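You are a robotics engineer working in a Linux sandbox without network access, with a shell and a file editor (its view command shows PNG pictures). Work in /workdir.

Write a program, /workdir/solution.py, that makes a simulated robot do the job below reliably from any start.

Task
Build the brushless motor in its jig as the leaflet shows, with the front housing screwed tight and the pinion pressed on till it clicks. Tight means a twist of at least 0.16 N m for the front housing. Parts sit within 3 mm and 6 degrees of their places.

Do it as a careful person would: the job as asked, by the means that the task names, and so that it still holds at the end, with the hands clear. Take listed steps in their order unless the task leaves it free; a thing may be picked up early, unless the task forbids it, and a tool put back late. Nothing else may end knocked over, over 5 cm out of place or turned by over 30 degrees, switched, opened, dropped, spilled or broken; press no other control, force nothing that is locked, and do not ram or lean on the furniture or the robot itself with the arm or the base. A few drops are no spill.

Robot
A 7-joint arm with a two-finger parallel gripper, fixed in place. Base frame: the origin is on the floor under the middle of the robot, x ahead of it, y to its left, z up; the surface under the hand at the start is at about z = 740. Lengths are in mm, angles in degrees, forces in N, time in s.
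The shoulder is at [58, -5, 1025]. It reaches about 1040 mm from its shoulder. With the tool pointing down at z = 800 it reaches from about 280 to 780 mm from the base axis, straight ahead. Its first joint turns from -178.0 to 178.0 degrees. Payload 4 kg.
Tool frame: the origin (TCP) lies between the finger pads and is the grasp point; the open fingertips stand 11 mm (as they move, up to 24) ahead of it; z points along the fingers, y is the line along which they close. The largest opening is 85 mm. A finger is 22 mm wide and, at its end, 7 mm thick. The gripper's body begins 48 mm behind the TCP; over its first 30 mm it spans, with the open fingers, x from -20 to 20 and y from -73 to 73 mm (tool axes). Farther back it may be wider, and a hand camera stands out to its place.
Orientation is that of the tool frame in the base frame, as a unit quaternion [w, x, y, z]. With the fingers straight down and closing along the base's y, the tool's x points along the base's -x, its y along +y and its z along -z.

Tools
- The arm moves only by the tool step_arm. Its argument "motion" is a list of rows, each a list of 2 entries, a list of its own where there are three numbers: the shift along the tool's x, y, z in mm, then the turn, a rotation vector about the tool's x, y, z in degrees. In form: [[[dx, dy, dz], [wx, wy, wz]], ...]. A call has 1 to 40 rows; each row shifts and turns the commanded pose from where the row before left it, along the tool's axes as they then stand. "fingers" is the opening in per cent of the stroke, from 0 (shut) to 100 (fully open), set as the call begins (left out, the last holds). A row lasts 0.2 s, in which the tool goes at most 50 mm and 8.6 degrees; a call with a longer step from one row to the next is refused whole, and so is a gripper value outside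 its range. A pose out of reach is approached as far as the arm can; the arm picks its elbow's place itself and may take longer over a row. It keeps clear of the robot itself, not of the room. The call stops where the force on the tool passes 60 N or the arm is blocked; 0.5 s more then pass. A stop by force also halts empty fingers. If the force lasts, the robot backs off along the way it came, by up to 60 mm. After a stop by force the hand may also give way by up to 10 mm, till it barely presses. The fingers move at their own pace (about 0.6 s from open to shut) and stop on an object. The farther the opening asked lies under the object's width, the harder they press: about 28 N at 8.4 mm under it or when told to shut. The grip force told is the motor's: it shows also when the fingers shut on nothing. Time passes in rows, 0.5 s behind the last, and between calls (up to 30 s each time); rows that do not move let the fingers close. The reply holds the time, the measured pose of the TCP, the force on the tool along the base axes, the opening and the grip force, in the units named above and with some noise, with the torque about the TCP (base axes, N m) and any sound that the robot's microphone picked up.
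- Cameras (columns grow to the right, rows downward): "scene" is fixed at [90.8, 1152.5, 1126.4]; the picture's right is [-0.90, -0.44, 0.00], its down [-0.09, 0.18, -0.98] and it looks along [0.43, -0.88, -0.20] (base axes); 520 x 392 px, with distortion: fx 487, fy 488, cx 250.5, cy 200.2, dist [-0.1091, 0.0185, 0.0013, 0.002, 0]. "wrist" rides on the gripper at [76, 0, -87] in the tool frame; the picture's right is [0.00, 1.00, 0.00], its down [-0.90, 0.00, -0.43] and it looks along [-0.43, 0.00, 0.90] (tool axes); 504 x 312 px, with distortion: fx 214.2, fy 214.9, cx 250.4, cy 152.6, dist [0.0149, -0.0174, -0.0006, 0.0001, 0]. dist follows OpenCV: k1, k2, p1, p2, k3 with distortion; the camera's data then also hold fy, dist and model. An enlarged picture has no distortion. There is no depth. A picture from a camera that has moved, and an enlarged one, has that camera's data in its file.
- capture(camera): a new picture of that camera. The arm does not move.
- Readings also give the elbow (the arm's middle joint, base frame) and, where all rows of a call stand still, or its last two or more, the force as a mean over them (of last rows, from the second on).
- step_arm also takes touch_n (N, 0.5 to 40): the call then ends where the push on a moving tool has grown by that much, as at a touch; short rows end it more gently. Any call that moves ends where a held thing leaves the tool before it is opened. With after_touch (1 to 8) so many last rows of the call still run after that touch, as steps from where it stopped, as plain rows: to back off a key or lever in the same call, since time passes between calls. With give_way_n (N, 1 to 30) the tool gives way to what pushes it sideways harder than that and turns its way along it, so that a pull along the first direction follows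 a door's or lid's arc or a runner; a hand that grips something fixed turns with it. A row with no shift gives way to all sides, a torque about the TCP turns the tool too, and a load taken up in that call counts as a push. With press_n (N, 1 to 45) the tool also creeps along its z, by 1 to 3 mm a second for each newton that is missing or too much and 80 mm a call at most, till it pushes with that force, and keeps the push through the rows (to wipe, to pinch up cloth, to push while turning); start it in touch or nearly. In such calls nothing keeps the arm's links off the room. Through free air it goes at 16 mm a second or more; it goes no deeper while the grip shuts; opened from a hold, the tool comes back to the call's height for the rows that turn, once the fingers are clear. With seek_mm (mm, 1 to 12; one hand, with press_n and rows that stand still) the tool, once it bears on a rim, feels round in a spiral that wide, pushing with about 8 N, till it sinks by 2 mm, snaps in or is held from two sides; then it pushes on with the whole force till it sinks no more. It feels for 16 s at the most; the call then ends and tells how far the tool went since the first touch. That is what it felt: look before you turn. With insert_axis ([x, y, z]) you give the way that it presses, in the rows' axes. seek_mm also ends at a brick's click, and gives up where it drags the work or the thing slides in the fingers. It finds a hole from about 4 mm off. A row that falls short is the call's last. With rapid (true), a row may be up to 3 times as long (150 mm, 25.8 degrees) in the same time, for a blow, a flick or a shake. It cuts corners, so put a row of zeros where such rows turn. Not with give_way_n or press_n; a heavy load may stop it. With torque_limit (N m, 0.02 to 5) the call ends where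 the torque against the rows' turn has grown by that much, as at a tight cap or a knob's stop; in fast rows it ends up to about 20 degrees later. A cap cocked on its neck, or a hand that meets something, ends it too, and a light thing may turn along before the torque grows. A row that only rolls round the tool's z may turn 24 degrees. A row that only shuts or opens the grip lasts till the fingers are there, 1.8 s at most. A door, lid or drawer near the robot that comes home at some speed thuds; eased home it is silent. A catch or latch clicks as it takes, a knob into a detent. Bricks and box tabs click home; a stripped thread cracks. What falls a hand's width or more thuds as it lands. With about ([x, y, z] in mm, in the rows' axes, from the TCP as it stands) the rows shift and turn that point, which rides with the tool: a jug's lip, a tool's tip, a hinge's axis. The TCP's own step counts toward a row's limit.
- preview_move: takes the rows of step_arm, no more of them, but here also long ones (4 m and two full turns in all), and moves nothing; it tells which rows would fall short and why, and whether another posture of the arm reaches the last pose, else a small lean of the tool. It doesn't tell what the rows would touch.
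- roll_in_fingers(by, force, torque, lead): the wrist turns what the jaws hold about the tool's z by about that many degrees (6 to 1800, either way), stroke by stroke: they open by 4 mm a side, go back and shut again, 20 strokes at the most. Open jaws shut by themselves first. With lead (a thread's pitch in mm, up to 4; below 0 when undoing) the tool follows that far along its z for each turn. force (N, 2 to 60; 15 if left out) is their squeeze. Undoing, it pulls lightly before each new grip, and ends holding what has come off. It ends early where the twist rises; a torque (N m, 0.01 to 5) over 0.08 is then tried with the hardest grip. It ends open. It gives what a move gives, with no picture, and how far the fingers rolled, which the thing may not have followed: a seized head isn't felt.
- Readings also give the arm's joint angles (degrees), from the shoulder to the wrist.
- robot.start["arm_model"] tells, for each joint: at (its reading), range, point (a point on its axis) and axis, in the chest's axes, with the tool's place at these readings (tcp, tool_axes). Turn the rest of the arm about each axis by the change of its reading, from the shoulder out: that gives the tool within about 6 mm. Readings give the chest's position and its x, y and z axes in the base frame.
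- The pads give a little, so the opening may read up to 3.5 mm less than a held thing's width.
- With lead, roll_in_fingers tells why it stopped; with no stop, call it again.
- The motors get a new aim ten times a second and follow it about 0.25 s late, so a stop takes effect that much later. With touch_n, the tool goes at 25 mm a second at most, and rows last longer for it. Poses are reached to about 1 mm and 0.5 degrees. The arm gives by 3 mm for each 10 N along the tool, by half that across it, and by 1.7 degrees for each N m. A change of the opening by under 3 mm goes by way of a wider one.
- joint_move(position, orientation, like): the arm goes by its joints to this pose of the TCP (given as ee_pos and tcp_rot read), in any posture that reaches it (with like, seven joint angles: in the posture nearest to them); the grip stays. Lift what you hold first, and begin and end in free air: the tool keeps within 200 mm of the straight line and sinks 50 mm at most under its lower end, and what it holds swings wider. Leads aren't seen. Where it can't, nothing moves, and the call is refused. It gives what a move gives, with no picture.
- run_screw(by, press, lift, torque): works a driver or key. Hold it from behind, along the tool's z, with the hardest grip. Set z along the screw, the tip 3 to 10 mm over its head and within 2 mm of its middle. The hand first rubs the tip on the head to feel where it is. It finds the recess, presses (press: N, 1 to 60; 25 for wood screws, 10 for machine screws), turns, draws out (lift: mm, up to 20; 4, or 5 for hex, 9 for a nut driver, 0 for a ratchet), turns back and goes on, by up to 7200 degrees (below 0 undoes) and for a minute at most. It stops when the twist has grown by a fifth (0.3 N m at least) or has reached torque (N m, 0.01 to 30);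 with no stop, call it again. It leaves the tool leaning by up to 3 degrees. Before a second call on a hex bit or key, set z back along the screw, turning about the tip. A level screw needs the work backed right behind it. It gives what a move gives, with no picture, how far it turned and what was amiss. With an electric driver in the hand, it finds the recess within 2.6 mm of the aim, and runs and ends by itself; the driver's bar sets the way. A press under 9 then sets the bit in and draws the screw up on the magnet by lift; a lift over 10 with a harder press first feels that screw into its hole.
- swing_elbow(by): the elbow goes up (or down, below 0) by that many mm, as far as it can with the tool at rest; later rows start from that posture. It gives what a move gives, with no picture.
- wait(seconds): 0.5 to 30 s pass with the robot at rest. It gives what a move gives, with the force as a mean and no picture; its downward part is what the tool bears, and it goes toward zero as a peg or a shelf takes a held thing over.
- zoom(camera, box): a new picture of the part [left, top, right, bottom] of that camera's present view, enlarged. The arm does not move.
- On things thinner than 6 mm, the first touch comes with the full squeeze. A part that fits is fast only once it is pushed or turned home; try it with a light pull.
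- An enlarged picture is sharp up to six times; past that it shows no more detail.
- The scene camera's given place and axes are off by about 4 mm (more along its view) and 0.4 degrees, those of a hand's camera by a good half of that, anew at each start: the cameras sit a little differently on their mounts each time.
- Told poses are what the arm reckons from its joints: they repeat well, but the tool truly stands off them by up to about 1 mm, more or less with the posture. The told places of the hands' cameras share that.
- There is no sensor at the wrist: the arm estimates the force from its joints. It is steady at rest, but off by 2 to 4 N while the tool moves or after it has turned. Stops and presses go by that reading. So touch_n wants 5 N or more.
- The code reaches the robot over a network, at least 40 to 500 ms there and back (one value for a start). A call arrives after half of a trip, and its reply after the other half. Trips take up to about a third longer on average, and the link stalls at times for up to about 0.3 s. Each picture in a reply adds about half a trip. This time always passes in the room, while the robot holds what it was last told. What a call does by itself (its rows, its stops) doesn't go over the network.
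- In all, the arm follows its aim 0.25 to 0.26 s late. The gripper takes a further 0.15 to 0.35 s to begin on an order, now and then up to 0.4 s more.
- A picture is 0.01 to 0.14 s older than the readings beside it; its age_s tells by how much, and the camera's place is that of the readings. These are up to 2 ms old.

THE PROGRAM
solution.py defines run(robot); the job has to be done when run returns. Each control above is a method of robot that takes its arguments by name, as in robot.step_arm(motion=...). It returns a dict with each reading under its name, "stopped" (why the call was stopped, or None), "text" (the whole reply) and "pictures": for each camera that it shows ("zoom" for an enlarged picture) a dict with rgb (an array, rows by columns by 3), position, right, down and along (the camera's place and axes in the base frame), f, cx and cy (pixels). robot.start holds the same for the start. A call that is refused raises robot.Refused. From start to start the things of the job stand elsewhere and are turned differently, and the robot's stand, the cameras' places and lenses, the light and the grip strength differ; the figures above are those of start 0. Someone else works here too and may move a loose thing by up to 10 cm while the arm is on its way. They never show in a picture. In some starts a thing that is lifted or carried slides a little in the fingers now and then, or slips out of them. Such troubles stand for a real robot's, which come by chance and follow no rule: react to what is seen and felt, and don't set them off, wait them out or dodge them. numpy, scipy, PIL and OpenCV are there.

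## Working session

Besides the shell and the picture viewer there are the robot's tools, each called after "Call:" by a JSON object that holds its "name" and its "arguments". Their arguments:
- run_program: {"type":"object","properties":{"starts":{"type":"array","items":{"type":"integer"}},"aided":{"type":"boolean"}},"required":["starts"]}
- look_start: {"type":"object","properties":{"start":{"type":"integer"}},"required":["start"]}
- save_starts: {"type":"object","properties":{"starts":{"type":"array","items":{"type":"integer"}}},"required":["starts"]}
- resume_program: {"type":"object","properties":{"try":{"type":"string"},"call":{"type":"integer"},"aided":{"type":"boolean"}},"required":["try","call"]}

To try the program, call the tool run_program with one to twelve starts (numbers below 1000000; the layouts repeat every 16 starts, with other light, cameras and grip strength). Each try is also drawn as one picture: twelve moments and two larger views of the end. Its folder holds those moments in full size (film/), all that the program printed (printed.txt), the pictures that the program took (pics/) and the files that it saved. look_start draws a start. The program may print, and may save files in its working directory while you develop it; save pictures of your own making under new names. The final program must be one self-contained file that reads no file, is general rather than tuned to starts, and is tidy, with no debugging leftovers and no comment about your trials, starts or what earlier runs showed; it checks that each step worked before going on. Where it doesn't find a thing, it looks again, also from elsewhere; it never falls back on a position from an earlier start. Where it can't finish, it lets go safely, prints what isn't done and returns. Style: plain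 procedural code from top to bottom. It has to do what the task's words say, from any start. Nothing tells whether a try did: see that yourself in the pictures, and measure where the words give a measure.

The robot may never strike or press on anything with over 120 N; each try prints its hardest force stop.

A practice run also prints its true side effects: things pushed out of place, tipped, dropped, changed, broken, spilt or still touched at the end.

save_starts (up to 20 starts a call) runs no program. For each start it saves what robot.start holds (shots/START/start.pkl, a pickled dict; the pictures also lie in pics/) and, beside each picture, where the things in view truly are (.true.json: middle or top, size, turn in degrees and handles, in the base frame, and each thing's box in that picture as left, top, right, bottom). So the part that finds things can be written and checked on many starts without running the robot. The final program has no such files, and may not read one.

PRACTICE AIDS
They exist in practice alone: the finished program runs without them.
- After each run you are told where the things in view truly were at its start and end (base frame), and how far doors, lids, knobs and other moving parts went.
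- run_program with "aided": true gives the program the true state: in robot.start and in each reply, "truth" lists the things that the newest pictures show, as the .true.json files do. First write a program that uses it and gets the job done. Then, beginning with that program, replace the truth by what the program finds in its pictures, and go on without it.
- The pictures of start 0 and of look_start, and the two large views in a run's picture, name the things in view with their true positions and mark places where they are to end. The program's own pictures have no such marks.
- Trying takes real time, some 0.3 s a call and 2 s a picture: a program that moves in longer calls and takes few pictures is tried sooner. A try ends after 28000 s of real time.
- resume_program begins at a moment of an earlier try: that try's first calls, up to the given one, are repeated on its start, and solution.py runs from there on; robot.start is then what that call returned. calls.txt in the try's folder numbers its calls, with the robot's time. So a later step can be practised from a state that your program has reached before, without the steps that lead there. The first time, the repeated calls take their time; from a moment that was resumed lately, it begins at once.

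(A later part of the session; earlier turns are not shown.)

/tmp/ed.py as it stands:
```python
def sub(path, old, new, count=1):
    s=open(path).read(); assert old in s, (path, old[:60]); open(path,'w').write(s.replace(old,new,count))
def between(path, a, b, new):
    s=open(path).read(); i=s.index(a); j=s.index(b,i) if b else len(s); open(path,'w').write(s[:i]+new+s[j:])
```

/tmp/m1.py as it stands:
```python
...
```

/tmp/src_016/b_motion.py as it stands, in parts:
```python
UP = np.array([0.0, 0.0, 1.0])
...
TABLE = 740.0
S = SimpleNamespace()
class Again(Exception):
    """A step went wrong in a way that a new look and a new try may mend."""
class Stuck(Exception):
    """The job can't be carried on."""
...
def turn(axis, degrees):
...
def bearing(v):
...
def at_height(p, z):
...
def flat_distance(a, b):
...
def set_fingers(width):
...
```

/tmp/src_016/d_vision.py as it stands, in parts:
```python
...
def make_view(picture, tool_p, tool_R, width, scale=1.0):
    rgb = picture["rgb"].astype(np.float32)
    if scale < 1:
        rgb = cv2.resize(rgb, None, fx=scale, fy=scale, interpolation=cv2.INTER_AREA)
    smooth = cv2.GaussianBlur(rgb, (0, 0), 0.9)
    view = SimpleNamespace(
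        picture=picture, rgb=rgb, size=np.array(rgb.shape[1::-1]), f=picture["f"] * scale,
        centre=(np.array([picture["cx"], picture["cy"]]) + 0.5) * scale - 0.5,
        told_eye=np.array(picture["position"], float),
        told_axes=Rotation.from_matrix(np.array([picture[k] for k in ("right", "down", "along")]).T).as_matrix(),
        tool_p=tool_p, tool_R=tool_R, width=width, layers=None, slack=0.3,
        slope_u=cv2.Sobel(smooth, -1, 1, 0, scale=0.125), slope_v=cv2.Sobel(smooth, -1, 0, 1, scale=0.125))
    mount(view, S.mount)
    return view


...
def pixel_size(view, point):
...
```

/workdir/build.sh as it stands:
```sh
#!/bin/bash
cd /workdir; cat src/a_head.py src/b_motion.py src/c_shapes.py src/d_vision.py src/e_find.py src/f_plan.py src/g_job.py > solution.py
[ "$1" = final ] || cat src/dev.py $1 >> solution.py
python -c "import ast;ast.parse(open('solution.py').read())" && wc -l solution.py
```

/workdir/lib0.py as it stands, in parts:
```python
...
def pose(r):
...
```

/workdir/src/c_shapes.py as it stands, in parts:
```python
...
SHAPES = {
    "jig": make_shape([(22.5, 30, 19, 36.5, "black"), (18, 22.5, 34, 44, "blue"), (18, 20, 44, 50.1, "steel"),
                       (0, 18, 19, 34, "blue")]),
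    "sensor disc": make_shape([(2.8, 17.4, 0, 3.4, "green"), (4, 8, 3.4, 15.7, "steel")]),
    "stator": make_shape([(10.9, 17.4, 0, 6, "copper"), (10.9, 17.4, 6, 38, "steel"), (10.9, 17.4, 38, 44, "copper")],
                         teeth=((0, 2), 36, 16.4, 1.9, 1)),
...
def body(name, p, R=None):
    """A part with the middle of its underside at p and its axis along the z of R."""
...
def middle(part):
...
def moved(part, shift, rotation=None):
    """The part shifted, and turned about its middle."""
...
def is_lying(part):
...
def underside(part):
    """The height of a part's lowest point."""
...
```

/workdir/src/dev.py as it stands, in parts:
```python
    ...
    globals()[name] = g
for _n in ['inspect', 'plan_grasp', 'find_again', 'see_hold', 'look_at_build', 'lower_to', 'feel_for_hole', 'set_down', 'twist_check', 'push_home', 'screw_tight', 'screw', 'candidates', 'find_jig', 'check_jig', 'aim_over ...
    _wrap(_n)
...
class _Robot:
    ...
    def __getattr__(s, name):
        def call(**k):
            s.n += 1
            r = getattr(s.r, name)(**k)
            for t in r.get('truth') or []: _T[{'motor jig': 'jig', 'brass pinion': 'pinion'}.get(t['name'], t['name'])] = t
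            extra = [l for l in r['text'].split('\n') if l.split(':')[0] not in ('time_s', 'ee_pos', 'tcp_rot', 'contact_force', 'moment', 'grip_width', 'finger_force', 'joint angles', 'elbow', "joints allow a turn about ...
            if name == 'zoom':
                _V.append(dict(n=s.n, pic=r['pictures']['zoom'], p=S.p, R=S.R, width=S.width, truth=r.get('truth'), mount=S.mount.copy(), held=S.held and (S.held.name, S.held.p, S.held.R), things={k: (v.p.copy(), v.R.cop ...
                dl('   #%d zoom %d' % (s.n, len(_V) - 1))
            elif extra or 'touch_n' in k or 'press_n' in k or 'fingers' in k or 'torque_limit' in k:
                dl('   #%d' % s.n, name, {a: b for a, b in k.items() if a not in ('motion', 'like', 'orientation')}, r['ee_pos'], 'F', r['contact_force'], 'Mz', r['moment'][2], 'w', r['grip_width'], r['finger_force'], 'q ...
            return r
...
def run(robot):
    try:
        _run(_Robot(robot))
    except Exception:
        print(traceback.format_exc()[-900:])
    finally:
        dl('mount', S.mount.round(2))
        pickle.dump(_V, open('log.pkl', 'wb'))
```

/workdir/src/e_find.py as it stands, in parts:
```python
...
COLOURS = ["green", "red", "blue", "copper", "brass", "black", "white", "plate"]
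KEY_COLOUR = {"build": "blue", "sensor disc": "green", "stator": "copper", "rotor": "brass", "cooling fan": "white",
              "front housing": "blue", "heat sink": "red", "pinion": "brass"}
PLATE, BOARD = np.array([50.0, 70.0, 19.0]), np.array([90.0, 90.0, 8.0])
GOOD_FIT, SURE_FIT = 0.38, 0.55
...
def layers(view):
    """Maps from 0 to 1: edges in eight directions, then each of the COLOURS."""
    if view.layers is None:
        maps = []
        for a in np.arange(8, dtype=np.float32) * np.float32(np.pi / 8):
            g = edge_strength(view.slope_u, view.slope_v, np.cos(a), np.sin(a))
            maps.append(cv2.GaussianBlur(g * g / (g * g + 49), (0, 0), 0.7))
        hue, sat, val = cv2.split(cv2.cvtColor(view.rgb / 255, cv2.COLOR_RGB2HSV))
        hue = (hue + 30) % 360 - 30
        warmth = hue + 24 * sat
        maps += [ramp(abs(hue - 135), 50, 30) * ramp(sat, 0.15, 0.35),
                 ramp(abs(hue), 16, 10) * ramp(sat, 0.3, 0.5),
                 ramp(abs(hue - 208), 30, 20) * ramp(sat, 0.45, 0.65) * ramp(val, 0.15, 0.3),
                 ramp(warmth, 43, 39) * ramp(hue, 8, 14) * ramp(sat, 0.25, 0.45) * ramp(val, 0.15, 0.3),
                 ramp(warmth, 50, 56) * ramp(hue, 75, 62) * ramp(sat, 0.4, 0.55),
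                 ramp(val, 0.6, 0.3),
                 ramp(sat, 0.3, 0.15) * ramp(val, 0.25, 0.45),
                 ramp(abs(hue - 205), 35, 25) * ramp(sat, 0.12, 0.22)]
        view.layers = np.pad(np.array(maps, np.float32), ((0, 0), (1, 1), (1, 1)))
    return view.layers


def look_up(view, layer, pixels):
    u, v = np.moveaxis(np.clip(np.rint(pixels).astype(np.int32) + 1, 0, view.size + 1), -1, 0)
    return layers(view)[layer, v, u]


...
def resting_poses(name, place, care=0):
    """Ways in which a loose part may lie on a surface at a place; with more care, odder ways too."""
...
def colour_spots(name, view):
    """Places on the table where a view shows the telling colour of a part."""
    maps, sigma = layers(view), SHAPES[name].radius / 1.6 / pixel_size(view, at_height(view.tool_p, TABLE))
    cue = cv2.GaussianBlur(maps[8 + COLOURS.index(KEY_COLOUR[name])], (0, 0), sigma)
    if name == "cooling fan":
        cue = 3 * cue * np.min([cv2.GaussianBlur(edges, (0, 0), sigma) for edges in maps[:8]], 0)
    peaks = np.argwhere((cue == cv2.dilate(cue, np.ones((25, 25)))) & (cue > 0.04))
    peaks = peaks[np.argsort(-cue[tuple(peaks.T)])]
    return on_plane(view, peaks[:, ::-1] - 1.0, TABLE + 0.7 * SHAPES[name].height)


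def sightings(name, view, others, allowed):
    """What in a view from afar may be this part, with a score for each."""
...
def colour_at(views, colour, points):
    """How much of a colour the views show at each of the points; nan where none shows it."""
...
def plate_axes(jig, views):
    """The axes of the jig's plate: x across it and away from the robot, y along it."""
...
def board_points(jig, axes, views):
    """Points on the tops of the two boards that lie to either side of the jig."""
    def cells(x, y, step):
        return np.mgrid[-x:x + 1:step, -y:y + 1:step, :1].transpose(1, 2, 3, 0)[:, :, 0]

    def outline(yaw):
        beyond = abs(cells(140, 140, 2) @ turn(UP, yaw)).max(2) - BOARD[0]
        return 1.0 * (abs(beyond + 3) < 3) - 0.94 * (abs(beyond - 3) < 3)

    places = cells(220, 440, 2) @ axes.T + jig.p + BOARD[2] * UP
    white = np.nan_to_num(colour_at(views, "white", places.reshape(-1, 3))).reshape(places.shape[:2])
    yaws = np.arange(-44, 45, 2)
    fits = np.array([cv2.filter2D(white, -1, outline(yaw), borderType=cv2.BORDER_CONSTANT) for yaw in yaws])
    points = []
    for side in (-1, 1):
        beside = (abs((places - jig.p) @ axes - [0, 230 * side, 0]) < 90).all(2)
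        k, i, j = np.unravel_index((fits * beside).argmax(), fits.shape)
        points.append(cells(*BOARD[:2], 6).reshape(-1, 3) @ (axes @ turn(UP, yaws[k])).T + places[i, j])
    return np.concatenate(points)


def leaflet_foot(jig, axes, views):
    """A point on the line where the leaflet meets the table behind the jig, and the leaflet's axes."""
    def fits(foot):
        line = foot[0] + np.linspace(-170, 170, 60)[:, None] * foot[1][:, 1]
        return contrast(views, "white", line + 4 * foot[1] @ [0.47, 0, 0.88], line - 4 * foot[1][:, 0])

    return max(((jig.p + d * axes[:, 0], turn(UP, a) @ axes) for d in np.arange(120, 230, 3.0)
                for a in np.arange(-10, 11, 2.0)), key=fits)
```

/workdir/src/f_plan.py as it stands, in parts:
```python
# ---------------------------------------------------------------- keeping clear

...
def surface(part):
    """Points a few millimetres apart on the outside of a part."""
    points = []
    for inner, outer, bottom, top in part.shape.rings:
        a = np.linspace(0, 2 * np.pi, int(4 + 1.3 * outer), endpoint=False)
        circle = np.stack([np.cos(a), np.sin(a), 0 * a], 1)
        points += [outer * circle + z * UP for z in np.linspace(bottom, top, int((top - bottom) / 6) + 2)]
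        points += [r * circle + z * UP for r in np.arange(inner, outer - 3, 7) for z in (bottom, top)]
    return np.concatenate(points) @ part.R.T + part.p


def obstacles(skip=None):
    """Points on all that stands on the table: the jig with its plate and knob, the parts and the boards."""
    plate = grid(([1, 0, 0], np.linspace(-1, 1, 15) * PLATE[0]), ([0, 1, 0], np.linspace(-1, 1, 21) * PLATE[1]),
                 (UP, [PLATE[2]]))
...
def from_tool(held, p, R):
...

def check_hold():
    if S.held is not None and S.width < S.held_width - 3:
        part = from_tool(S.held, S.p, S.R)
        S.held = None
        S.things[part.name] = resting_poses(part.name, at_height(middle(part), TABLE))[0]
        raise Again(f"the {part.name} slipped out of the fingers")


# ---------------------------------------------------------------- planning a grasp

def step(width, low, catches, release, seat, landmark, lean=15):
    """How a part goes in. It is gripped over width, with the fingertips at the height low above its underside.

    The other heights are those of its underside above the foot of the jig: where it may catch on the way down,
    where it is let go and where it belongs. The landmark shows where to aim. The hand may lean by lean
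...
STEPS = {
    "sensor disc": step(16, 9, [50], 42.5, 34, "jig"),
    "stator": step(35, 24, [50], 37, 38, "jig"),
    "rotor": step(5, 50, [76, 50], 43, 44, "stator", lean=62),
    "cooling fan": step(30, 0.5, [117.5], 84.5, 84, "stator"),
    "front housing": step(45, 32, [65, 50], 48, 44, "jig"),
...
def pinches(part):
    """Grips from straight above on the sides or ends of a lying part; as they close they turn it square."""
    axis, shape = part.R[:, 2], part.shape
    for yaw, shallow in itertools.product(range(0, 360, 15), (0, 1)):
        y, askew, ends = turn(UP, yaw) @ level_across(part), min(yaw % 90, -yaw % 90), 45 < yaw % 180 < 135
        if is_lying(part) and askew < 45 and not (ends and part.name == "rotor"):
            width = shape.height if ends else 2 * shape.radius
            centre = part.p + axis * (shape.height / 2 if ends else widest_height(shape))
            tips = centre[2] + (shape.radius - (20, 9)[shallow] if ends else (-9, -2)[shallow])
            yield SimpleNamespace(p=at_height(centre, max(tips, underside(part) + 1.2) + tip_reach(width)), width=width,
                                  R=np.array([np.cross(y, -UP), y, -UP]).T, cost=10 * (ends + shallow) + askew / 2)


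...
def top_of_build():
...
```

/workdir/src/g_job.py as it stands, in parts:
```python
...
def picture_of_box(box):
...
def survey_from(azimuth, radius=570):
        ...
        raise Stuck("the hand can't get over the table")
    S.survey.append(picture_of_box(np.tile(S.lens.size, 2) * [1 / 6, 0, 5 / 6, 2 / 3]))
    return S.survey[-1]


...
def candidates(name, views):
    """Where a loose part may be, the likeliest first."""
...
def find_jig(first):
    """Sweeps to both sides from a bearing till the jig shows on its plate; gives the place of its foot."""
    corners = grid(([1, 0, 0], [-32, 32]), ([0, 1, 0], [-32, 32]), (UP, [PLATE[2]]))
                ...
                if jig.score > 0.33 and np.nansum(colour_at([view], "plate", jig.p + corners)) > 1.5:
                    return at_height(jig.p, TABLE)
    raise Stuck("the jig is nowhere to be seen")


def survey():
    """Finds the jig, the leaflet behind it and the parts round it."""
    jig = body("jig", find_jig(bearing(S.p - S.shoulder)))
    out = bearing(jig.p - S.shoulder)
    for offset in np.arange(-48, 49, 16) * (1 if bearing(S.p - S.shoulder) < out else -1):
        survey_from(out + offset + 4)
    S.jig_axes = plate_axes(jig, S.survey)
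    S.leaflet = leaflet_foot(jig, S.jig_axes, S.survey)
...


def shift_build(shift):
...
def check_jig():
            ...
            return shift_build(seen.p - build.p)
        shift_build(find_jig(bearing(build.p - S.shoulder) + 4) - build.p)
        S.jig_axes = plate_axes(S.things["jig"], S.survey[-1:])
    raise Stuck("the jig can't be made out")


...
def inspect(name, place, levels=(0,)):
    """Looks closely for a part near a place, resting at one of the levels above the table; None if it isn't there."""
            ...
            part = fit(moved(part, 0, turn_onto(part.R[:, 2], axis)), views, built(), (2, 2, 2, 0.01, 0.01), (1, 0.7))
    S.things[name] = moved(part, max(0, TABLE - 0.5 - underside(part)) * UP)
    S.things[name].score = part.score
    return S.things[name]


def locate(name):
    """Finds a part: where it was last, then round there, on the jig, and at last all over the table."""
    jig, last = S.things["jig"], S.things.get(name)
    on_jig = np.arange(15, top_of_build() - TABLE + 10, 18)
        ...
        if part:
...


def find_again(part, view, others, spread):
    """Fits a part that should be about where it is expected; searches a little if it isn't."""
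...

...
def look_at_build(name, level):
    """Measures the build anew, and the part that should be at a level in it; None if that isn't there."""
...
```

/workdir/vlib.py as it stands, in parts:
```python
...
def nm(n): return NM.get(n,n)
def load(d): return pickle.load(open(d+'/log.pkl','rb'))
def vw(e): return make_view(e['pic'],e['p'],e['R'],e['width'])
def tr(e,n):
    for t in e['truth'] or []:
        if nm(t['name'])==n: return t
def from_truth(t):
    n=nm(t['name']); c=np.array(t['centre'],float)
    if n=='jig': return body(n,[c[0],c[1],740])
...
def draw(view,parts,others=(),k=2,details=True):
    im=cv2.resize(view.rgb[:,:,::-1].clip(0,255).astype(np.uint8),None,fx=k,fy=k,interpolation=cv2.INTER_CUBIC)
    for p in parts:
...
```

```bash
cd /workdir && rm -rf /tmp/src_017 && cp -r src /tmp/src_017 && cat > /tmp/e1.py <<'EOF'
exec(open('/tmp/ed.py').read())
d,e,f,g='src/d_vision.py','src/e_find.py','src/f_plan.py','src/g_job.py'
sub(d,'''    rgb = picture["rgb"].astype(np.float32)
    if scale < 1:
        rgb = cv2.resize(rgb, None, fx=scale, fy=scale, interpolation=cv2.INTER_AREA)
    smooth = cv2.GaussianBlur(rgb, (0, 0), 0.9)
''','''    rgb = picture["rgb"]
    if scale < 1:
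        rgb = cv2.resize(rgb, None, fx=scale, fy=scale, interpolation=cv2.INTER_AREA)
    smooth = cv2.GaussianBlur(rgb.astype(np.float32), (0, 0), 0.9)
''')
sub(e,'"""Maps from 0 to 1: edges','"""Maps from 0 to 255: edges')
sub(e,'cv2.cvtColor(view.rgb / 255, cv2.COLOR_RGB2HSV)','cv2.cvtColor(view.rgb / np.float32(255), cv2.COLOR_RGB2HSV)')
sub(e,'view.layers = np.pad(np.array(maps, np.float32), ((0, 0), (1, 1), (1, 1)))','view.layers = np.array([np.pad(np.rint(255 * layer), 1).astype(np.uint8) for layer in maps])')
sub(e,'return layers(view)[layer, v, u]','return layers(view)[layer, v, u] / np.float32(255)')
sub(e,'''    maps, sigma = layers(view), SHAPES[name].radius / 1.6 / pixel_size(view, at_height(view.tool_p, TABLE))
    cue = cv2.GaussianBlur(maps[8 + COLOURS.index(KEY_COLOUR[name])], (0, 0), sigma)
    if name == "cooling fan":
        cue = 3 * cue * np.min([cv2.GaussianBlur(edges, (0, 0), sigma) for edges in maps[:8]], 0)
''','''    def mean_round(layer):
        return cv2.GaussianBlur(layers(view)[layer] / np.float32(255), (0, 0), sigma)

    sigma = SHAPES[name].radius / 1.6 / pixel_size(view, at_height(view.tool_p, TABLE))
    cue = mean_round(8 + COLOURS.index(KEY_COLOUR[name]))
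    if name == "cooling fan":
        cue = 3 * cue * np.min([mean_round(edges) for edges in range(8)], 0)
''')
between(e,'    places = cells(220, 440, 2)','def leaflet_foot','''    points = []
    for side in (-1, 1):
        places = (cells(220, 220, 2) + [0, 230 * side, 0]) @ axes.T + jig.p + BOARD[2] * UP
        white = np.nan_to_num(colour_at(views, "white", places.reshape(-1, 3))).reshape(places.shape[:2])
        inner, yaws = np.s_[66:-66, 66:-66], np.arange(-44, 45, 2)
        fits = np.array([cv2.filter2D(white, -1, outline(yaw), borderType=cv2.BORDER_CONSTANT)[inner].copy() for yaw in yaws])
        k, i, j = np.unravel_index(fits.argmax(), fits.shape)
        points.append(cells(*BOARD[:2], 6).reshape(-1, 3) @ (axes @ turn(UP, yaws[k])).T + places[inner][i, j])
    return np.concatenate(points)


''')
between(f,'def check_hold','# ------','''def check_hold():
    """Notices when the held part has left the fingers; they open at once, lest they have shut on the build."""
    if S.held is None or S.width > S.held_width - 3:
        return
    if S.width > 3 and flat_distance(S.p, S.things["jig"].p) > 40:
        S.held_width = S.width
        return
    part, S.held = from_tool(S.held, S.p, S.R), None
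    set_fingers(S.held_width + 8)
    S.things[part.name] = resting_poses(part.name, at_height(middle(part), TABLE))[0]
    raise Again(f"the {part.name} slipped out of the fingers")


''')
sub(f,'''        if is_lying(part) and askew < 45 and not (ends and part.name == "rotor"):
''','''        plain = askew == 0 and not ends
        if is_lying(part) and (plain or abs(axis[2]) < 0.3 and askew < 45 and not (ends and part.name == "rotor")):
''')
sub(g,'''    S.survey.append(picture_of_box(np.tile(S.lens.size, 2) * [1 / 6, 0, 5 / 6, 2 / 3]))
    return S.survey[-1]
''','''    return picture_of_box(np.tile(S.lens.size, 2) * [1 / 6, 0, 5 / 6, 2 / 3])
''')
sub(g,'gives the place of its foot."""','gives its foot and that view."""')
sub(g,'return at_height(jig.p, TABLE)\n','return at_height(jig.p, TABLE), view\n')
sub(g,'''    jig = body("jig", find_jig(bearing(S.p - S.shoulder)))
    out = bearing(jig.p - S.shoulder)
    for offset in np.arange(-48, 49, 16) * (1 if bearing(S.p - S.shoulder) < out else -1):
        survey_from(out + offset + 4)
''','''    foot, view = find_jig(bearing(S.p - S.shoulder))
    jig, out = body("jig", foot), bearing(foot - S.shoulder)
    offsets = np.arange(-48, 49, 16) * (1 if bearing(S.p - S.shoulder) < out else -1)
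    S.survey = [view] + [survey_from(out + offset + 4) for offset in offsets]
''')
sub(g,'''        shift_build(find_jig(bearing(build.p - S.shoulder) + 4) - build.p)
        S.jig_axes = plate_axes(S.things["jig"], S.survey[-1:])
''','''        foot, view = find_jig(bearing(build.p - S.shoulder) + 4)
        shift_build(foot - build.p)
        S.jig_axes = plate_axes(S.things["jig"], [view])
''')
between(g,'def locate','def find_again','''def inspect_on_jig(name, place):
    """Looks for a part in its seat, and then in any pose on the jig; None if it isn't there."""
    seated = look_at_build(name, STEPS[name].seat)
    if seated and seated.score > SURE_FIT:
        return seated
    askew = inspect(name, place, np.arange(15, top_of_build() - TABLE + 10, 18))
    return max(filter(None, (seated, askew)), key=lambda part: part.score, default=None)


def places_to_look(name):
    """Where a part was last, then what looks like it round there and all over the table, and at last the jig."""
    jig, last = S.things["jig"], S.things.pop(name, None)
    if last:
        yield middle(last)
    out, home = bearing((last or jig).p - S.shoulder), bearing(jig.p - S.shoulder)
    rounds = [[(out + 4, 570)], [(out - 10, 570), (out + 18, 570)],
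              [(home + a, 600) for a in range(-56, 65, 15)], [(home + a, 400) for a in range(66, -67, -22)]]
    for stations in rounds:
        views = (survey_from(np.clip(azimuth, -110, 110), radius) for azimuth, radius in stations)
        yield from (middle(part) for part in candidates(name, views)[:3] if part.score > 0.38 or len(stations) > 2)
    yield jig.p


def locate(name):
    """Finds a part and notes its pose."""
    for place in places_to_look(name):
        off = flat_distance(place, S.things["jig"].p)
        part = inspect_on_jig(name, place) if off < 45 else inspect(name, place, (0, 18) if off < 90 else (0,))
        if part:
            S.things[name] = part
            return part
    raise Stuck(f"the {name} is nowhere to be seen")


''')
sub(g,'''    S.things[name] = moved(part, max(0, TABLE - 0.5 - underside(part)) * UP)
    S.things[name].score = part.score
    return S.things[name]
''','''    part.p = part.p + max(0, TABLE - 0.5 - underside(part)) * UP
    return part
''')
sub('vlib.py',"view.rgb[:,:,::-1].clip(0,255).astype(np.uint8)","np.ascontiguousarray(view.rgb[:,:,::-1])")
EOF
python /tmp/e1.py && grep -n "S.things\[name\]\|S.things.pop\|S.survey" src/*.py
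```

```text
src/f_plan.py:226:    return [S.things[name] for name in ["jig", *S.done]]
src/f_plan.py:307:        views = [view for view in S.survey if in_sight(view, spot + patch[::37]).all()]
src/g_job.py:100:    S.survey = [view] + [survey_from(out + offset + 4) for offset in offsets]
src/g_job.py:101:    S.jig_axes = plate_axes(jig, S.survey)
src/g_job.py:102:    S.leaflet = leaflet_foot(jig, S.jig_axes, S.survey)
src/g_job.py:104:    found = [part for name in STEPS for part in candidates(name, S.survey)[:3]]
src/g_job.py:146:            for view in S.survey:
src/g_job.py:148:            S.boards = board_points(S.things["jig"], S.jig_axes, S.survey)
src/g_job.py:200:    jig, last = S.things["jig"], S.things.pop(name, None)
src/g_job.py:218:            S.things[name] = part
src/g_job.py:258:        S.things[name], goal = part, middle(part) + offset
src/g_job.py:415:    S.things[name] = part
src/g_job.py:552:                take(S.things[name])
src/g_job.py:581:    S.things, S.done, S.survey, S.boards = {}, [], [], np.zeros((0, 3))
```

```bash
cd /workdir && python - <<'EOF'
exec(open('/tmp/ed.py').read())
sub('src/g_job.py','S.things.pop(name, None)','S.things.get(name)')
sub('src/dev.py',"for _n in ['inspect',","for _n in ['inspect', 'inspect_on_jig',")
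EOF
cat /tmp/m1.py; ./build.sh
```

```text
import resource
mem('start')
exec(open('/workdir/vlib.py').read()); mem('import')
L=load('runs/017_start4')[:9]; mem('load'); print(L[0]['pic']['rgb'].shape, L[0]['pic'].keys())
V=[vw(e) for e in L]; mem('views')
for v in V: layers(v)
mem('layers')
jig=body('jig',[595,220,740]); ax=plate_axes(jig,V); board_points(jig,ax,V); mem('boards')
1656 solution.py
```

```bash
cd /workdir && OMP_NUM_THREADS=1 python /tmp/m1.py; cat > /tmp/b1.py <<'EOF'
exec(open('/workdir/vlib.py').read())
import importlib
old={}
src=''.join(open('/tmp/src_017/'+f+'.py').read() for f in ['a_head','b_motion','c_shapes','d_vision','e_find'])
exec(src,old); old['S'].__dict__.update(S.__dict__)
for d in ['runs/017_start4','runs/017_start7','runs/016_start13','runs/016_start1']:
    L=load(d); 
    k=next(i for i,e in enumerate(L) if 'jig' in e['things'])
    jig=body('jig',L[k+4]['things']['jig'][0]); S.mount=old['S'].mount=L[k+4]['mount']
    V=[vw(e) for e in L[k-8:k]]; W=[old['make_view'](e['pic'],e['p'],e['R'],e['width']) for e in L[k-8:k]]
    ax=plate_axes(jig,V); ax0=old['plate_axes'](jig,W)
    t=time.time(); a=board_points(jig,ax,V); t=time.time()-t; b=old['board_points'](jig,ax0,W)
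    print(d,abs(ax-ax0).max(),abs(a-b).max(),t)
    for n in STEPS:
        A=[p for v in V for p in sightings(n,v,(),lambda *a:True) if p.score>0.3]; B=[p for v in W for p in old['sightings'](n,v,(),lambda *a:True) if p.score>0.3]
        a,b=max(A,key=lambda p:p.score),max(B,key=lambda p:p.score); print('  ',n,round(a.score,2),round(b.score,2),np.linalg.norm(a.p-b.p).round(1),end='')
    print()
EOF
OMP_NUM_THREADS=1 python /tmp/b1.py
```

```text
start 10 10
import 80 80
load 142 87
(313, 504, 3) dict_keys(['position', 'right', 'down', 'along', 'f', 'cx', 'cy', 'age_s', 'rgb'])
views 142 123
layers 161 147
boards 188 149
runs/017_start4 0.0 0.0 2.7921621799468994
   sensor disc 0.74 0.74 0.0   stator 0.73 0.73 0.0   rotor 0.71 0.71 0.0   cooling fan 0.63 0.63 0.0   front housing 0.65 0.65 0.0   heat sink 0.65 0.65 0.0   pinion 0.71 0.71 0.0
runs/017_start7 0.0 0.0 2.601243734359741
   sensor disc 0.66 0.66 0.0   stator 0.58 0.58 0.0   rotor 0.66 0.66 0.0   cooling fan 0.61 0.61 0.0   front housing 0.65 0.65 0.0   heat sink 0.61 0.61 0.0   pinion 0.68 0.68 0.0
runs/016_start13 0.0 0.0 2.4444961547851562
   sensor disc 0.68 0.68 0.0   stator 0.54 0.54 0.0   rotor 0.6 0.6 0.0   cooling fan 0.52 0.52 0.0   front housing 0.64 0.64 0.0   heat sink 0.57 0.57 0.0   pinion 0.66 0.66 0.0
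runs/016_start1 0.0 0.0 2.5101425647735596
   sensor disc 0.73 0.73 0.0   stator 0.61 0.61 0.0   rotor 0.6 0.6 0.0   cooling fan 0.58 0.58 0.0   front housing 0.65 0.65 0.0   heat sink 0.51 0.51 0.0   pinion 0.7 0.7 0.0
```

```bash
cd /workdir && python - <<'EOF'
exec(open('/tmp/ed.py').read())
p='src/dev.py'
sub(p,"_V = []\n","_V = []\n_P = open('log.pkl', 'wb')\n")
sub(p,"_V.append(dict(n=s.n,","_V.append(0); pickle.dump(dict(n=s.n,")
sub(p,"done=list(S.done)))","done=list(S.done)), _P)")
sub(p,"pickle.dump(_V, open('log.pkl', 'wb'))","_P.close()")
sub('vlib.py',"def load(d): return pickle.load(open(d+'/log.pkl','rb'))","""def load(d):
    f=open(d+'/log.pkl','rb'); out=[]
    while True:
        try: x=pickle.load(f)
        except Exception: return out
        if isinstance(x,list): return x
        out.append(x)""")
EOF
./build.sh
```

```text
1657 solution.py
```

Call:
{"name": "run_program", "arguments": {"starts": [200,201,202,203,204,205,206,207,208,209,210,211], "aided": true}}

```text
start 200: the program ran to its end; ended at 537 s after 317 calls; force stops 0; side effects: none; picture: runs/018_start200/film.png
truly, at the start (base frame, mm): sensor disc middle [546.0, 222.0, 748.0], turned -117.0 degrees; stator middle [467.0, 89.0, 762.0], turned 70.0 degrees; rotor middle [774.0, 191.0, 777.0], turned 179.0 degrees; cooling fan middle [601.0, -154.0, 761.0], turned -71.0 degrees; heat sink middle [464.0, 336.0, 753.0], turned -91.0 degrees; front housing middle [664.0, -53.0, 776.0], turned -71.0 degrees; brass pinion middle [684.0, -133.0, 756.0], turned -71.0 degrees; motor jig middle [645.0, 120.0, 765.0], turned -90.0 degrees; stator board middle [653.0, 322.0, 744.0], turned -84.0 degrees
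truly, at the end (base frame, mm): heat sink middle [645.0, 121.0, 790.0], turned -118.0 degrees; front housing middle [645.0, 120.0, 812.0], turned -54.0 degrees; brass pinion middle [645.0, 120.0, 852.0], turned -47.0 degrees; motor jig middle [645.0, 120.0, 765.0], turned -90.0 degrees; rotor board middle [636.0, -100.0, 751.0], turned -71.0 degrees; stator board middle [653.0, 322.0, 744.0], turned -84.0 degrees; motor leaflet middle [915.0, 188.0, 873.0], turned -89.0 degrees
the sensor disc is in place
the stator is in place
the rotor is in place
the cooling fan is in place
the front housing is in place
the heat sink is in place
the pinion is in place

start 201: the program ran to its end; ended at 612 s after 317 calls; force stops 0; side effects: none; picture: runs/018_start201/film.png
truly, at the start (base frame, mm): sensor disc middle [691.0, 51.0, 748.0], turned -118.0 degrees; stator middle [421.0, 89.0, 762.0], turned -128.0 degrees; rotor middle [648.0, -198.0, 777.0], turned -59.0 degrees; cooling fan middle [545.0, -130.0, 761.0], turned -90.0 degrees; heat sink middle [653.0, 460.0, 753.0], turned -116.0 degrees; front housing middle [637.0, -55.0, 776.0], turned -90.0 degrees; brass pinion middle [643.0, -114.0, 756.0], turned 33.0 degrees; stator board middle [617.0, 342.0, 744.0], turned -99.0 degrees; motor jig middle [595.0, 120.0, 765.0], turned -90.0 degrees
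truly, at the end (base frame, mm): heat sink middle [595.0, 120.0, 790.0], turned -143.0 degrees; front housing middle [595.0, 120.0, 812.0], turned -72.0 degrees; brass pinion middle [595.0, 120.0, 852.0], turned 57.0 degrees; motor jig middle [595.0, 120.0, 765.0], turned -90.0 degrees; rotor board middle [595.0, -90.0, 751.0], turned -90.0 degrees; stator board middle [617.0, 342.0, 744.0], turned -99.0 degrees; motor leaflet middle [846.0, 101.0, 873.0], turned -91.0 degrees
the sensor disc is in place
the stator is in place
the rotor is in place
the cooling fan is in place
the front housing is in place
the heat sink is in place
the pinion is in place

start 202: the program ran to its end; ended at 729 s after 368 calls; force stops 0; side effects: none; picture: runs/018_start202/film.png
truly, at the start (base frame, mm): sensor disc middle [704.0, 349.0, 753.0], turned -13.0 degrees; stator middle [491.0, 471.0, 762.0], turned 87.0 degrees; rotor middle [730.0, -93.0, 777.0], turned -1.0 degrees; cooling fan middle [543.0, -127.0, 761.0], turned -87.0 degrees; heat sink middle [415.0, 202.0, 753.0], turned -169.0 degrees; front housing middle [632.0, 50.0, 763.0], turned 176.0 degrees; brass pinion middle [628.0, -130.0, 756.0], turned -87.0 degrees; stator board middle [599.0, 361.0, 744.0], turned -80.0 degrees; motor jig middle [595.0, 170.0, 765.0], turned -90.0 degrees
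truly, at the end (base frame, mm): heat sink middle [595.0, 170.0, 790.0], turned 180.0 degrees; front housing middle [595.0, 170.0, 812.0], turned -72.0 degrees; brass pinion middle [595.0, 170.0, 852.0], turned -57.0 degrees; motor jig middle [595.0, 170.0, 765.0], turned -90.0 degrees; rotor board middle [591.0, -84.0, 751.0], turned -87.0 degrees; stator board middle [599.0, 361.0, 744.0], turned -80.0 degrees; motor leaflet middle [851.0, 180.0, 873.0], turned -93.0 degrees
the sensor disc is in place
the stator is in place
the rotor is in place
the cooling fan is in place
the front housing is in place
the heat sink is in place
the pinion is in place

start 203: the program ran to its end; ended at 587 s after 313 calls; force stops 0; side effects: none; picture: runs/018_start203/film.png
truly, at the start (base frame, mm): sensor disc middle [601.0, 220.0, 756.0], turned 113.0 degrees; stator middle [743.0, 38.0, 762.0], turned 22.0 degrees; rotor middle [541.0, -287.0, 777.0], turned 103.0 degrees; cooling fan middle [595.0, -230.0, 761.0], turned -90.0 degrees; heat sink middle [621.0, 142.0, 761.0], turned -70.0 degrees; front housing middle [699.0, -133.0, 776.0], turned -154.0 degrees; brass pinion middle [680.0, -238.0, 756.0], turned -90.0 degrees; motor jig middle [645.0, 20.0, 765.0], turned -90.0 degrees; rotor board middle [645.0, -190.0, 751.0], turned -90.0 degrees; stator board middle [645.0, 230.0, 744.0], turned -90.0 degrees; motor leaflet middle [914.0, -10.0, 873.0], turned -90.0 degrees
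truly, at the end (base frame, mm): heat sink middle [645.0, 20.0, 790.0], turned -87.0 degrees; front housing middle [645.0, 20.0, 812.0], turned -141.0 degrees; brass pinion middle [645.0, 21.0, 852.0], turned -67.0 degrees; motor jig middle [645.0, 20.0, 765.0], turned -90.0 degrees; rotor board middle [645.0, -190.0, 751.0], turned -90.0 degrees; stator board middle [645.0, 230.0, 744.0], turned -90.0 degrees; motor leaflet middle [914.0, -10.0, 873.0], turned -90.0 degrees
the sensor disc is in place
the stator is in place
the rotor is in place
the cooling fan is in place
the front housing is in place
the heat sink is in place
the pinion is in place

start 204: the program ran to its end; ended at 524 s after 303 calls; force stops 0; side effects: none; picture: runs/018_start204/film.png
truly, at the start (base frame, mm): sensor disc middle [549.0, 367.0, 756.0], turned 97.0 degrees; stator middle [697.0, 143.0, 762.0], turned 179.0 degrees; rotor middle [589.0, -178.0, 777.0], turned -131.0 degrees; cooling fan middle [516.0, -56.0, 761.0], turned -99.0 degrees; heat sink middle [706.0, 476.0, 759.0], turned 43.0 degrees; front housing middle [614.0, -26.0, 776.0], turned -24.0 degrees; brass pinion middle [599.0, -77.0, 756.0], turned -99.0 degrees; rotor board middle [572.0, -24.0, 751.0], turned -99.0 degrees; motor jig middle [595.0, 170.0, 765.0], turned -90.0 degrees
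truly, at the end (base frame, mm): heat sink middle [706.0, 476.0, 759.0], turned 44.0 degrees; front housing middle [595.0, 170.0, 812.0], turned -2.0 degrees; brass pinion middle [599.0, -77.0, 756.0], turned -99.0 degrees; stator board middle [621.0, 396.0, 744.0], turned -82.0 degrees; motor leaflet middle [856.0, 171.0, 873.0], turned -91.0 degrees; motor jig middle [595.0, 170.0, 765.0], turned -90.0 degrees
the sensor disc is in place
the stator is in place
the rotor is in place
the cooling fan is in place
the front housing is in place
there is no room to put the heat sink down. Not done: heat sink, pinion
there is no room to put the heat sink down

start 205: the program ran to its end; ended at 1060 s after 550 calls; force stops 0; side effects: none; picture: runs/018_start205/film.png
truly, at the start (base frame, mm): sensor disc middle [505.0, -562.0, 748.0], turned -70.0 degrees; stator middle [408.0, -256.0, 762.0], turned 117.0 degrees; rotor middle [152.0, -527.0, 777.0], turned -100.0 degrees; cooling fan middle [203.0, -650.0, 761.0], turned -131.0 degrees; heat sink middle [638.0, -403.0, 761.0], turned -175.0 degrees; front housing middle [332.0, -618.0, 776.0], turned -6.0 degrees; brass pinion middle [234.0, -716.0, 756.0], turned -90.0 degrees; motor jig middle [435.0, -477.0, 765.0], turned -135.0 degrees; stator board middle [585.0, -330.0, 744.0], turned -134.0 degrees; motor leaflet middle [611.0, -675.0, 873.0], turned -135.0 degrees
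truly, at the end (base frame, mm): rotor middle [435.0, -477.0, 821.0], turned -65.0 degrees; heat sink middle [435.0, -478.0, 790.0], turned 166.0 degrees; front housing middle [435.0, -477.0, 812.0], turned 8.0 degrees; brass pinion middle [272.0, -618.0, 756.0], turned 92.0 degrees; rotor board middle [267.0, -653.0, 751.0], turned -131.0 degrees; motor jig middle [435.0, -477.0, 765.0], turned -135.0 degrees; motor leaflet middle [611.0, -675.0, 873.0], turned -135.0 degrees
the sensor disc is in place
the stator is in place
the rotor is in place
the cooling fan is in place
the front housing is in place
the heat sink is in place
the pinion slipped out of the fingers; looking again
there is no way to grip the pinion; looking again
there is no way to grip the pinion; looking again
there is no way to grip the pinion; looking again
there is no way to grip the pinion; looking again
there is no way to grip the pinion; looking again
the fingers met something beside the pinion; looking again
there is no way to grip the pinion; looking again
the fingers met something beside the pinion; looking again
the fingers met something beside the pinion; looking again
there is no way to grip the pinion; looking again
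there is no way to grip the pinion; looking again
the fingers met something beside the pinion; looking again
there is no way to grip the pinion; looking again
there is no way to grip the pinion; looking again
there is no way to grip the pinion; looking again
the fingers met something beside the pinion; looking again
the fingers met something beside the pinion; looking again
the fingers met something beside the pinion; looking again
the fingers met something beside the pinion; looking again
the pinion doesn't go into its place. Not done: pinion

start 206: the program ran to its end; ended at 754 s after 375 calls; force stops 0; side effects: none; picture: runs/018_start206/film.png
truly, at the start (base frame, mm): sensor disc middle [608.0, 423.0, 748.0], turned -152.0 degrees; stator middle [559.0, 77.0, 762.0], turned 144.0 degrees; rotor middle [595.0, -59.0, 785.0], turned 146.0 degrees; cooling fan middle [634.0, -133.0, 761.0], turned -88.0 degrees; heat sink middle [547.0, 296.0, 753.0], turned -94.0 degrees; front housing middle [703.0, -25.0, 776.0], turned -44.0 degrees; brass pinion middle [703.0, -157.0, 756.0], turned -20.0 degrees; motor jig middle [695.0, 120.0, 765.0], turned -90.0 degrees; rotor board middle [683.0, -92.0, 751.0], turned -88.0 degrees; stator board middle [729.0, 316.0, 744.0], turned -83.0 degrees
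truly, at the end (base frame, mm): heat sink middle [695.0, 120.0, 790.0], turned -114.0 degrees; front housing middle [695.0, 120.0, 812.0], turned -31.0 degrees; brass pinion middle [695.0, 120.0, 852.0], turned 4.0 degrees; motor jig middle [695.0, 120.0, 765.0], turned -90.0 degrees; rotor board middle [683.0, -92.0, 751.0], turned -88.0 degrees; stator board middle [729.0, 316.0, 744.0], turned -83.0 degrees; motor leaflet middle [961.0, 185.0, 873.0], turned -93.0 degrees
the sensor disc is in place
the stator is no longer where it was; looking again
the stator is in place
the rotor is in place
the cooling fan is in place
the front housing is in place
the heat sink slipped out of the fingers; looking again
the heat sink is in place
the pinion is in place

start 207: the program ran to its end; ended at 832 s after 426 calls; force stops 0; side effects: none; picture: runs/018_start207/film.png
truly, at the start (base frame, mm): sensor disc middle [708.0, 233.0, 756.0], turned 91.0 degrees; stator middle [545.0, 69.0, 762.0], turned -173.0 degrees; rotor middle [608.0, -154.0, 785.0], turned 39.0 degrees; cooling fan middle [589.0, -279.0, 761.0], turned -90.0 degrees; heat sink middle [491.0, 214.0, 753.0], turned -139.0 degrees; front housing middle [672.0, -155.0, 776.0], turned -179.0 degrees; brass pinion middle [670.0, -306.0, 756.0], turned -23.0 degrees; motor jig middle [645.0, -30.0, 765.0], turned -90.0 degrees; rotor board middle [639.0, -239.0, 751.0], turned -90.0 degrees; motor leaflet middle [902.0, -30.0, 873.0], turned -91.0 degrees; stator board middle [661.0, 197.0, 744.0], turned -95.0 degrees
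truly, at the end (base frame, mm): heat sink middle [645.0, -30.0, 790.0], turned -171.0 degrees; front housing middle [645.0, -30.0, 812.0], turned -167.0 degrees; brass pinion middle [645.0, -30.0, 852.0], turned 0.0 degrees; motor jig middle [645.0, -30.0, 765.0], turned -90.0 degrees; rotor board middle [639.0, -240.0, 751.0], turned -90.0 degrees; stator board middle [661.0, 197.0, 744.0], turned -95.0 degrees; motor leaflet middle [902.0, -30.0, 873.0], turned -91.0 degrees
the sensor disc is in place
the stator is in place
the rotor slipped out of the fingers; looking again
the rotor is in place
the cooling fan is in place
the front housing is in place
the heat sink is in place
the pinion is in place

start 208: the program ran to its end; ended at 636 s after 336 calls; force stops 0; side effects: none; picture: runs/018_start208/film.png
truly, at the start (base frame, mm): sensor disc middle [802.0, 23.0, 748.0], turned 167.0 degrees; stator middle [608.0, 102.0, 762.0], turned 4.0 degrees; rotor middle [545.0, 179.0, 777.0], turned 105.0 degrees; cooling fan middle [626.0, -149.0, 761.0], turned -100.0 degrees; heat sink middle [610.0, 384.0, 761.0], turned 49.0 degrees; front housing middle [712.0, -103.0, 776.0], turned -96.0 degrees; brass pinion middle [699.0, -171.0, 756.0], turned -74.0 degrees; stator board middle [695.0, 330.0, 744.0], turned -90.0 degrees; motor jig middle [695.0, 120.0, 765.0], turned -90.0 degrees
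truly, at the end (base frame, mm): heat sink middle [695.0, 121.0, 790.0], turned 21.0 degrees; front housing middle [695.0, 120.0, 812.0], turned -77.0 degrees; brass pinion middle [695.0, 120.0, 852.0], turned -48.0 degrees; motor jig middle [695.0, 120.0, 765.0], turned -90.0 degrees; rotor board middle [682.0, -118.0, 751.0], turned -100.0 degrees; stator board middle [695.0, 330.0, 744.0], turned -90.0 degrees; motor leaflet middle [953.0, 146.0, 873.0], turned -85.0 degrees
the sensor disc is in place
the stator is in place
the rotor is in place
the cooling fan is in place
the front housing is in place
the heat sink is in place
the pinion is in place

start 209: the program ran to its end; ended at 546 s after 310 calls; force stops 0; side effects: none; picture: runs/018_start209/film.png
truly, at the start (base frame, mm): sensor disc middle [580.0, 360.0, 756.0], turned 16.0 degrees; stator middle [453.0, 334.0, 762.0], turned -130.0 degrees; rotor middle [499.0, 197.0, 777.0], turned -117.0 degrees; cooling fan middle [523.0, -55.0, 761.0], turned -90.0 degrees; heat sink middle [665.0, 396.0, 761.0], turned 78.0 degrees; front housing middle [606.0, 6.0, 776.0], turned -4.0 degrees; brass pinion middle [608.0, -63.0, 756.0], turned -90.0 degrees; stator board middle [595.0, 380.0, 744.0], turned -90.0 degrees
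truly, at the end (base frame, mm): heat sink middle [595.0, 171.0, 790.0], turned 61.0 degrees; front housing middle [595.0, 170.0, 812.0], turned 13.0 degrees; brass pinion middle [595.0, 170.0, 852.0], turned -71.0 degrees; motor jig middle [595.0, 170.0, 765.0], turned -90.0 degrees; rotor board middle [573.0, -15.0, 751.0], turned -90.0 degrees; stator board middle [595.0, 380.0, 744.0], turned -90.0 degrees; motor leaflet middle [847.0, 153.0, 873.0], turned -95.0 degrees
the sensor disc is in place
the stator is in place
the rotor is in place
the cooling fan is in place
the front housing is in place
the heat sink is in place
the pinion is in place

start 210: the program ran to its end; ended at 579 s after 348 calls; force stops 0; side effects: none; picture: runs/018_start210/film.png
truly, at the start (base frame, mm): sensor disc middle [748.0, 184.0, 748.0], turned -156.0 degrees; stator middle [707.0, 536.0, 762.0], turned 18.0 degrees; rotor middle [504.0, -23.0, 777.0], turned -143.0 degrees; cooling fan middle [595.0, -80.0, 761.0], turned -90.0 degrees; heat sink middle [634.0, 421.0, 761.0], turned -131.0 degrees; front housing middle [682.0, 40.0, 776.0], turned 165.0 degrees; brass pinion middle [677.0, -58.0, 756.0], turned 41.0 degrees; stator board middle [645.0, 380.0, 744.0], turned -90.0 degrees; motor jig middle [645.0, 170.0, 765.0], turned -90.0 degrees
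truly, at the end (base frame, mm): heat sink middle [645.0, 170.0, 790.0], turned -152.0 degrees; front housing middle [645.0, 170.0, 812.0], turned 178.0 degrees; brass pinion middle [645.0, 170.0, 852.0], turned 63.0 degrees; motor jig middle [645.0, 170.0, 765.0], turned -90.0 degrees; rotor board middle [645.0, -40.0, 751.0], turned -90.0 degrees; stator board middle [645.0, 380.0, 744.0], turned -90.0 degrees; motor leaflet middle [915.0, 142.0, 873.0], turned -88.0 degrees
the sensor disc is in place
the stator is in place
the rotor is in place
the cooling fan is in place
the front housing is in place
the heat sink is in place
the pinion is in place

start 211: the program ran to its end; ended at 1146 s after 636 calls; force stops 0; side effects: none; picture: runs/018_start211/film.png
truly, at the start (base frame, mm): sensor disc middle [633.0, 367.0, 756.0], turned -112.0 degrees; stator middle [431.0, 241.0, 762.0], turned 73.0 degrees; rotor middle [444.0, -139.0, 750.0], turned 99.0 degrees; cooling fan middle [552.0, -217.0, 761.0], turned -79.0 degrees; heat sink middle [554.0, 237.0, 761.0], turned -73.0 degrees; front housing middle [628.0, -126.0, 776.0], turned -79.0 degrees; brass pinion middle [619.0, -187.0, 756.0], turned 161.0 degrees; stator board middle [595.0, 280.0, 744.0], turned -90.0 degrees; motor jig middle [595.0, 70.0, 765.0], turned -90.0 degrees
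truly, at the end (base frame, mm): heat sink middle [595.0, 70.0, 790.0], turned -94.0 degrees; front housing middle [595.0, 70.0, 812.0], turned -58.0 degrees; brass pinion middle [595.0, 70.0, 852.0], turned -172.0 degrees; motor jig middle [595.0, 70.0, 765.0], turned -90.0 degrees; rotor board middle [594.0, -168.0, 751.0], turned -79.0 degrees; stator board middle [595.0, 280.0, 744.0], turned -90.0 degrees; motor leaflet middle [850.0, 72.0, 873.0], turned -88.0 degrees
the sensor disc is in place
the stator slipped out of the fingers; looking again
the stator slipped out of the fingers; looking again
the stator slipped out of the fingers; looking again
the stator is in place
the rotor slipped out of the fingers; looking again
the rotor is in place
the cooling fan is in place
the front housing is in place
the heat sink is in place
the pinion is in place
```

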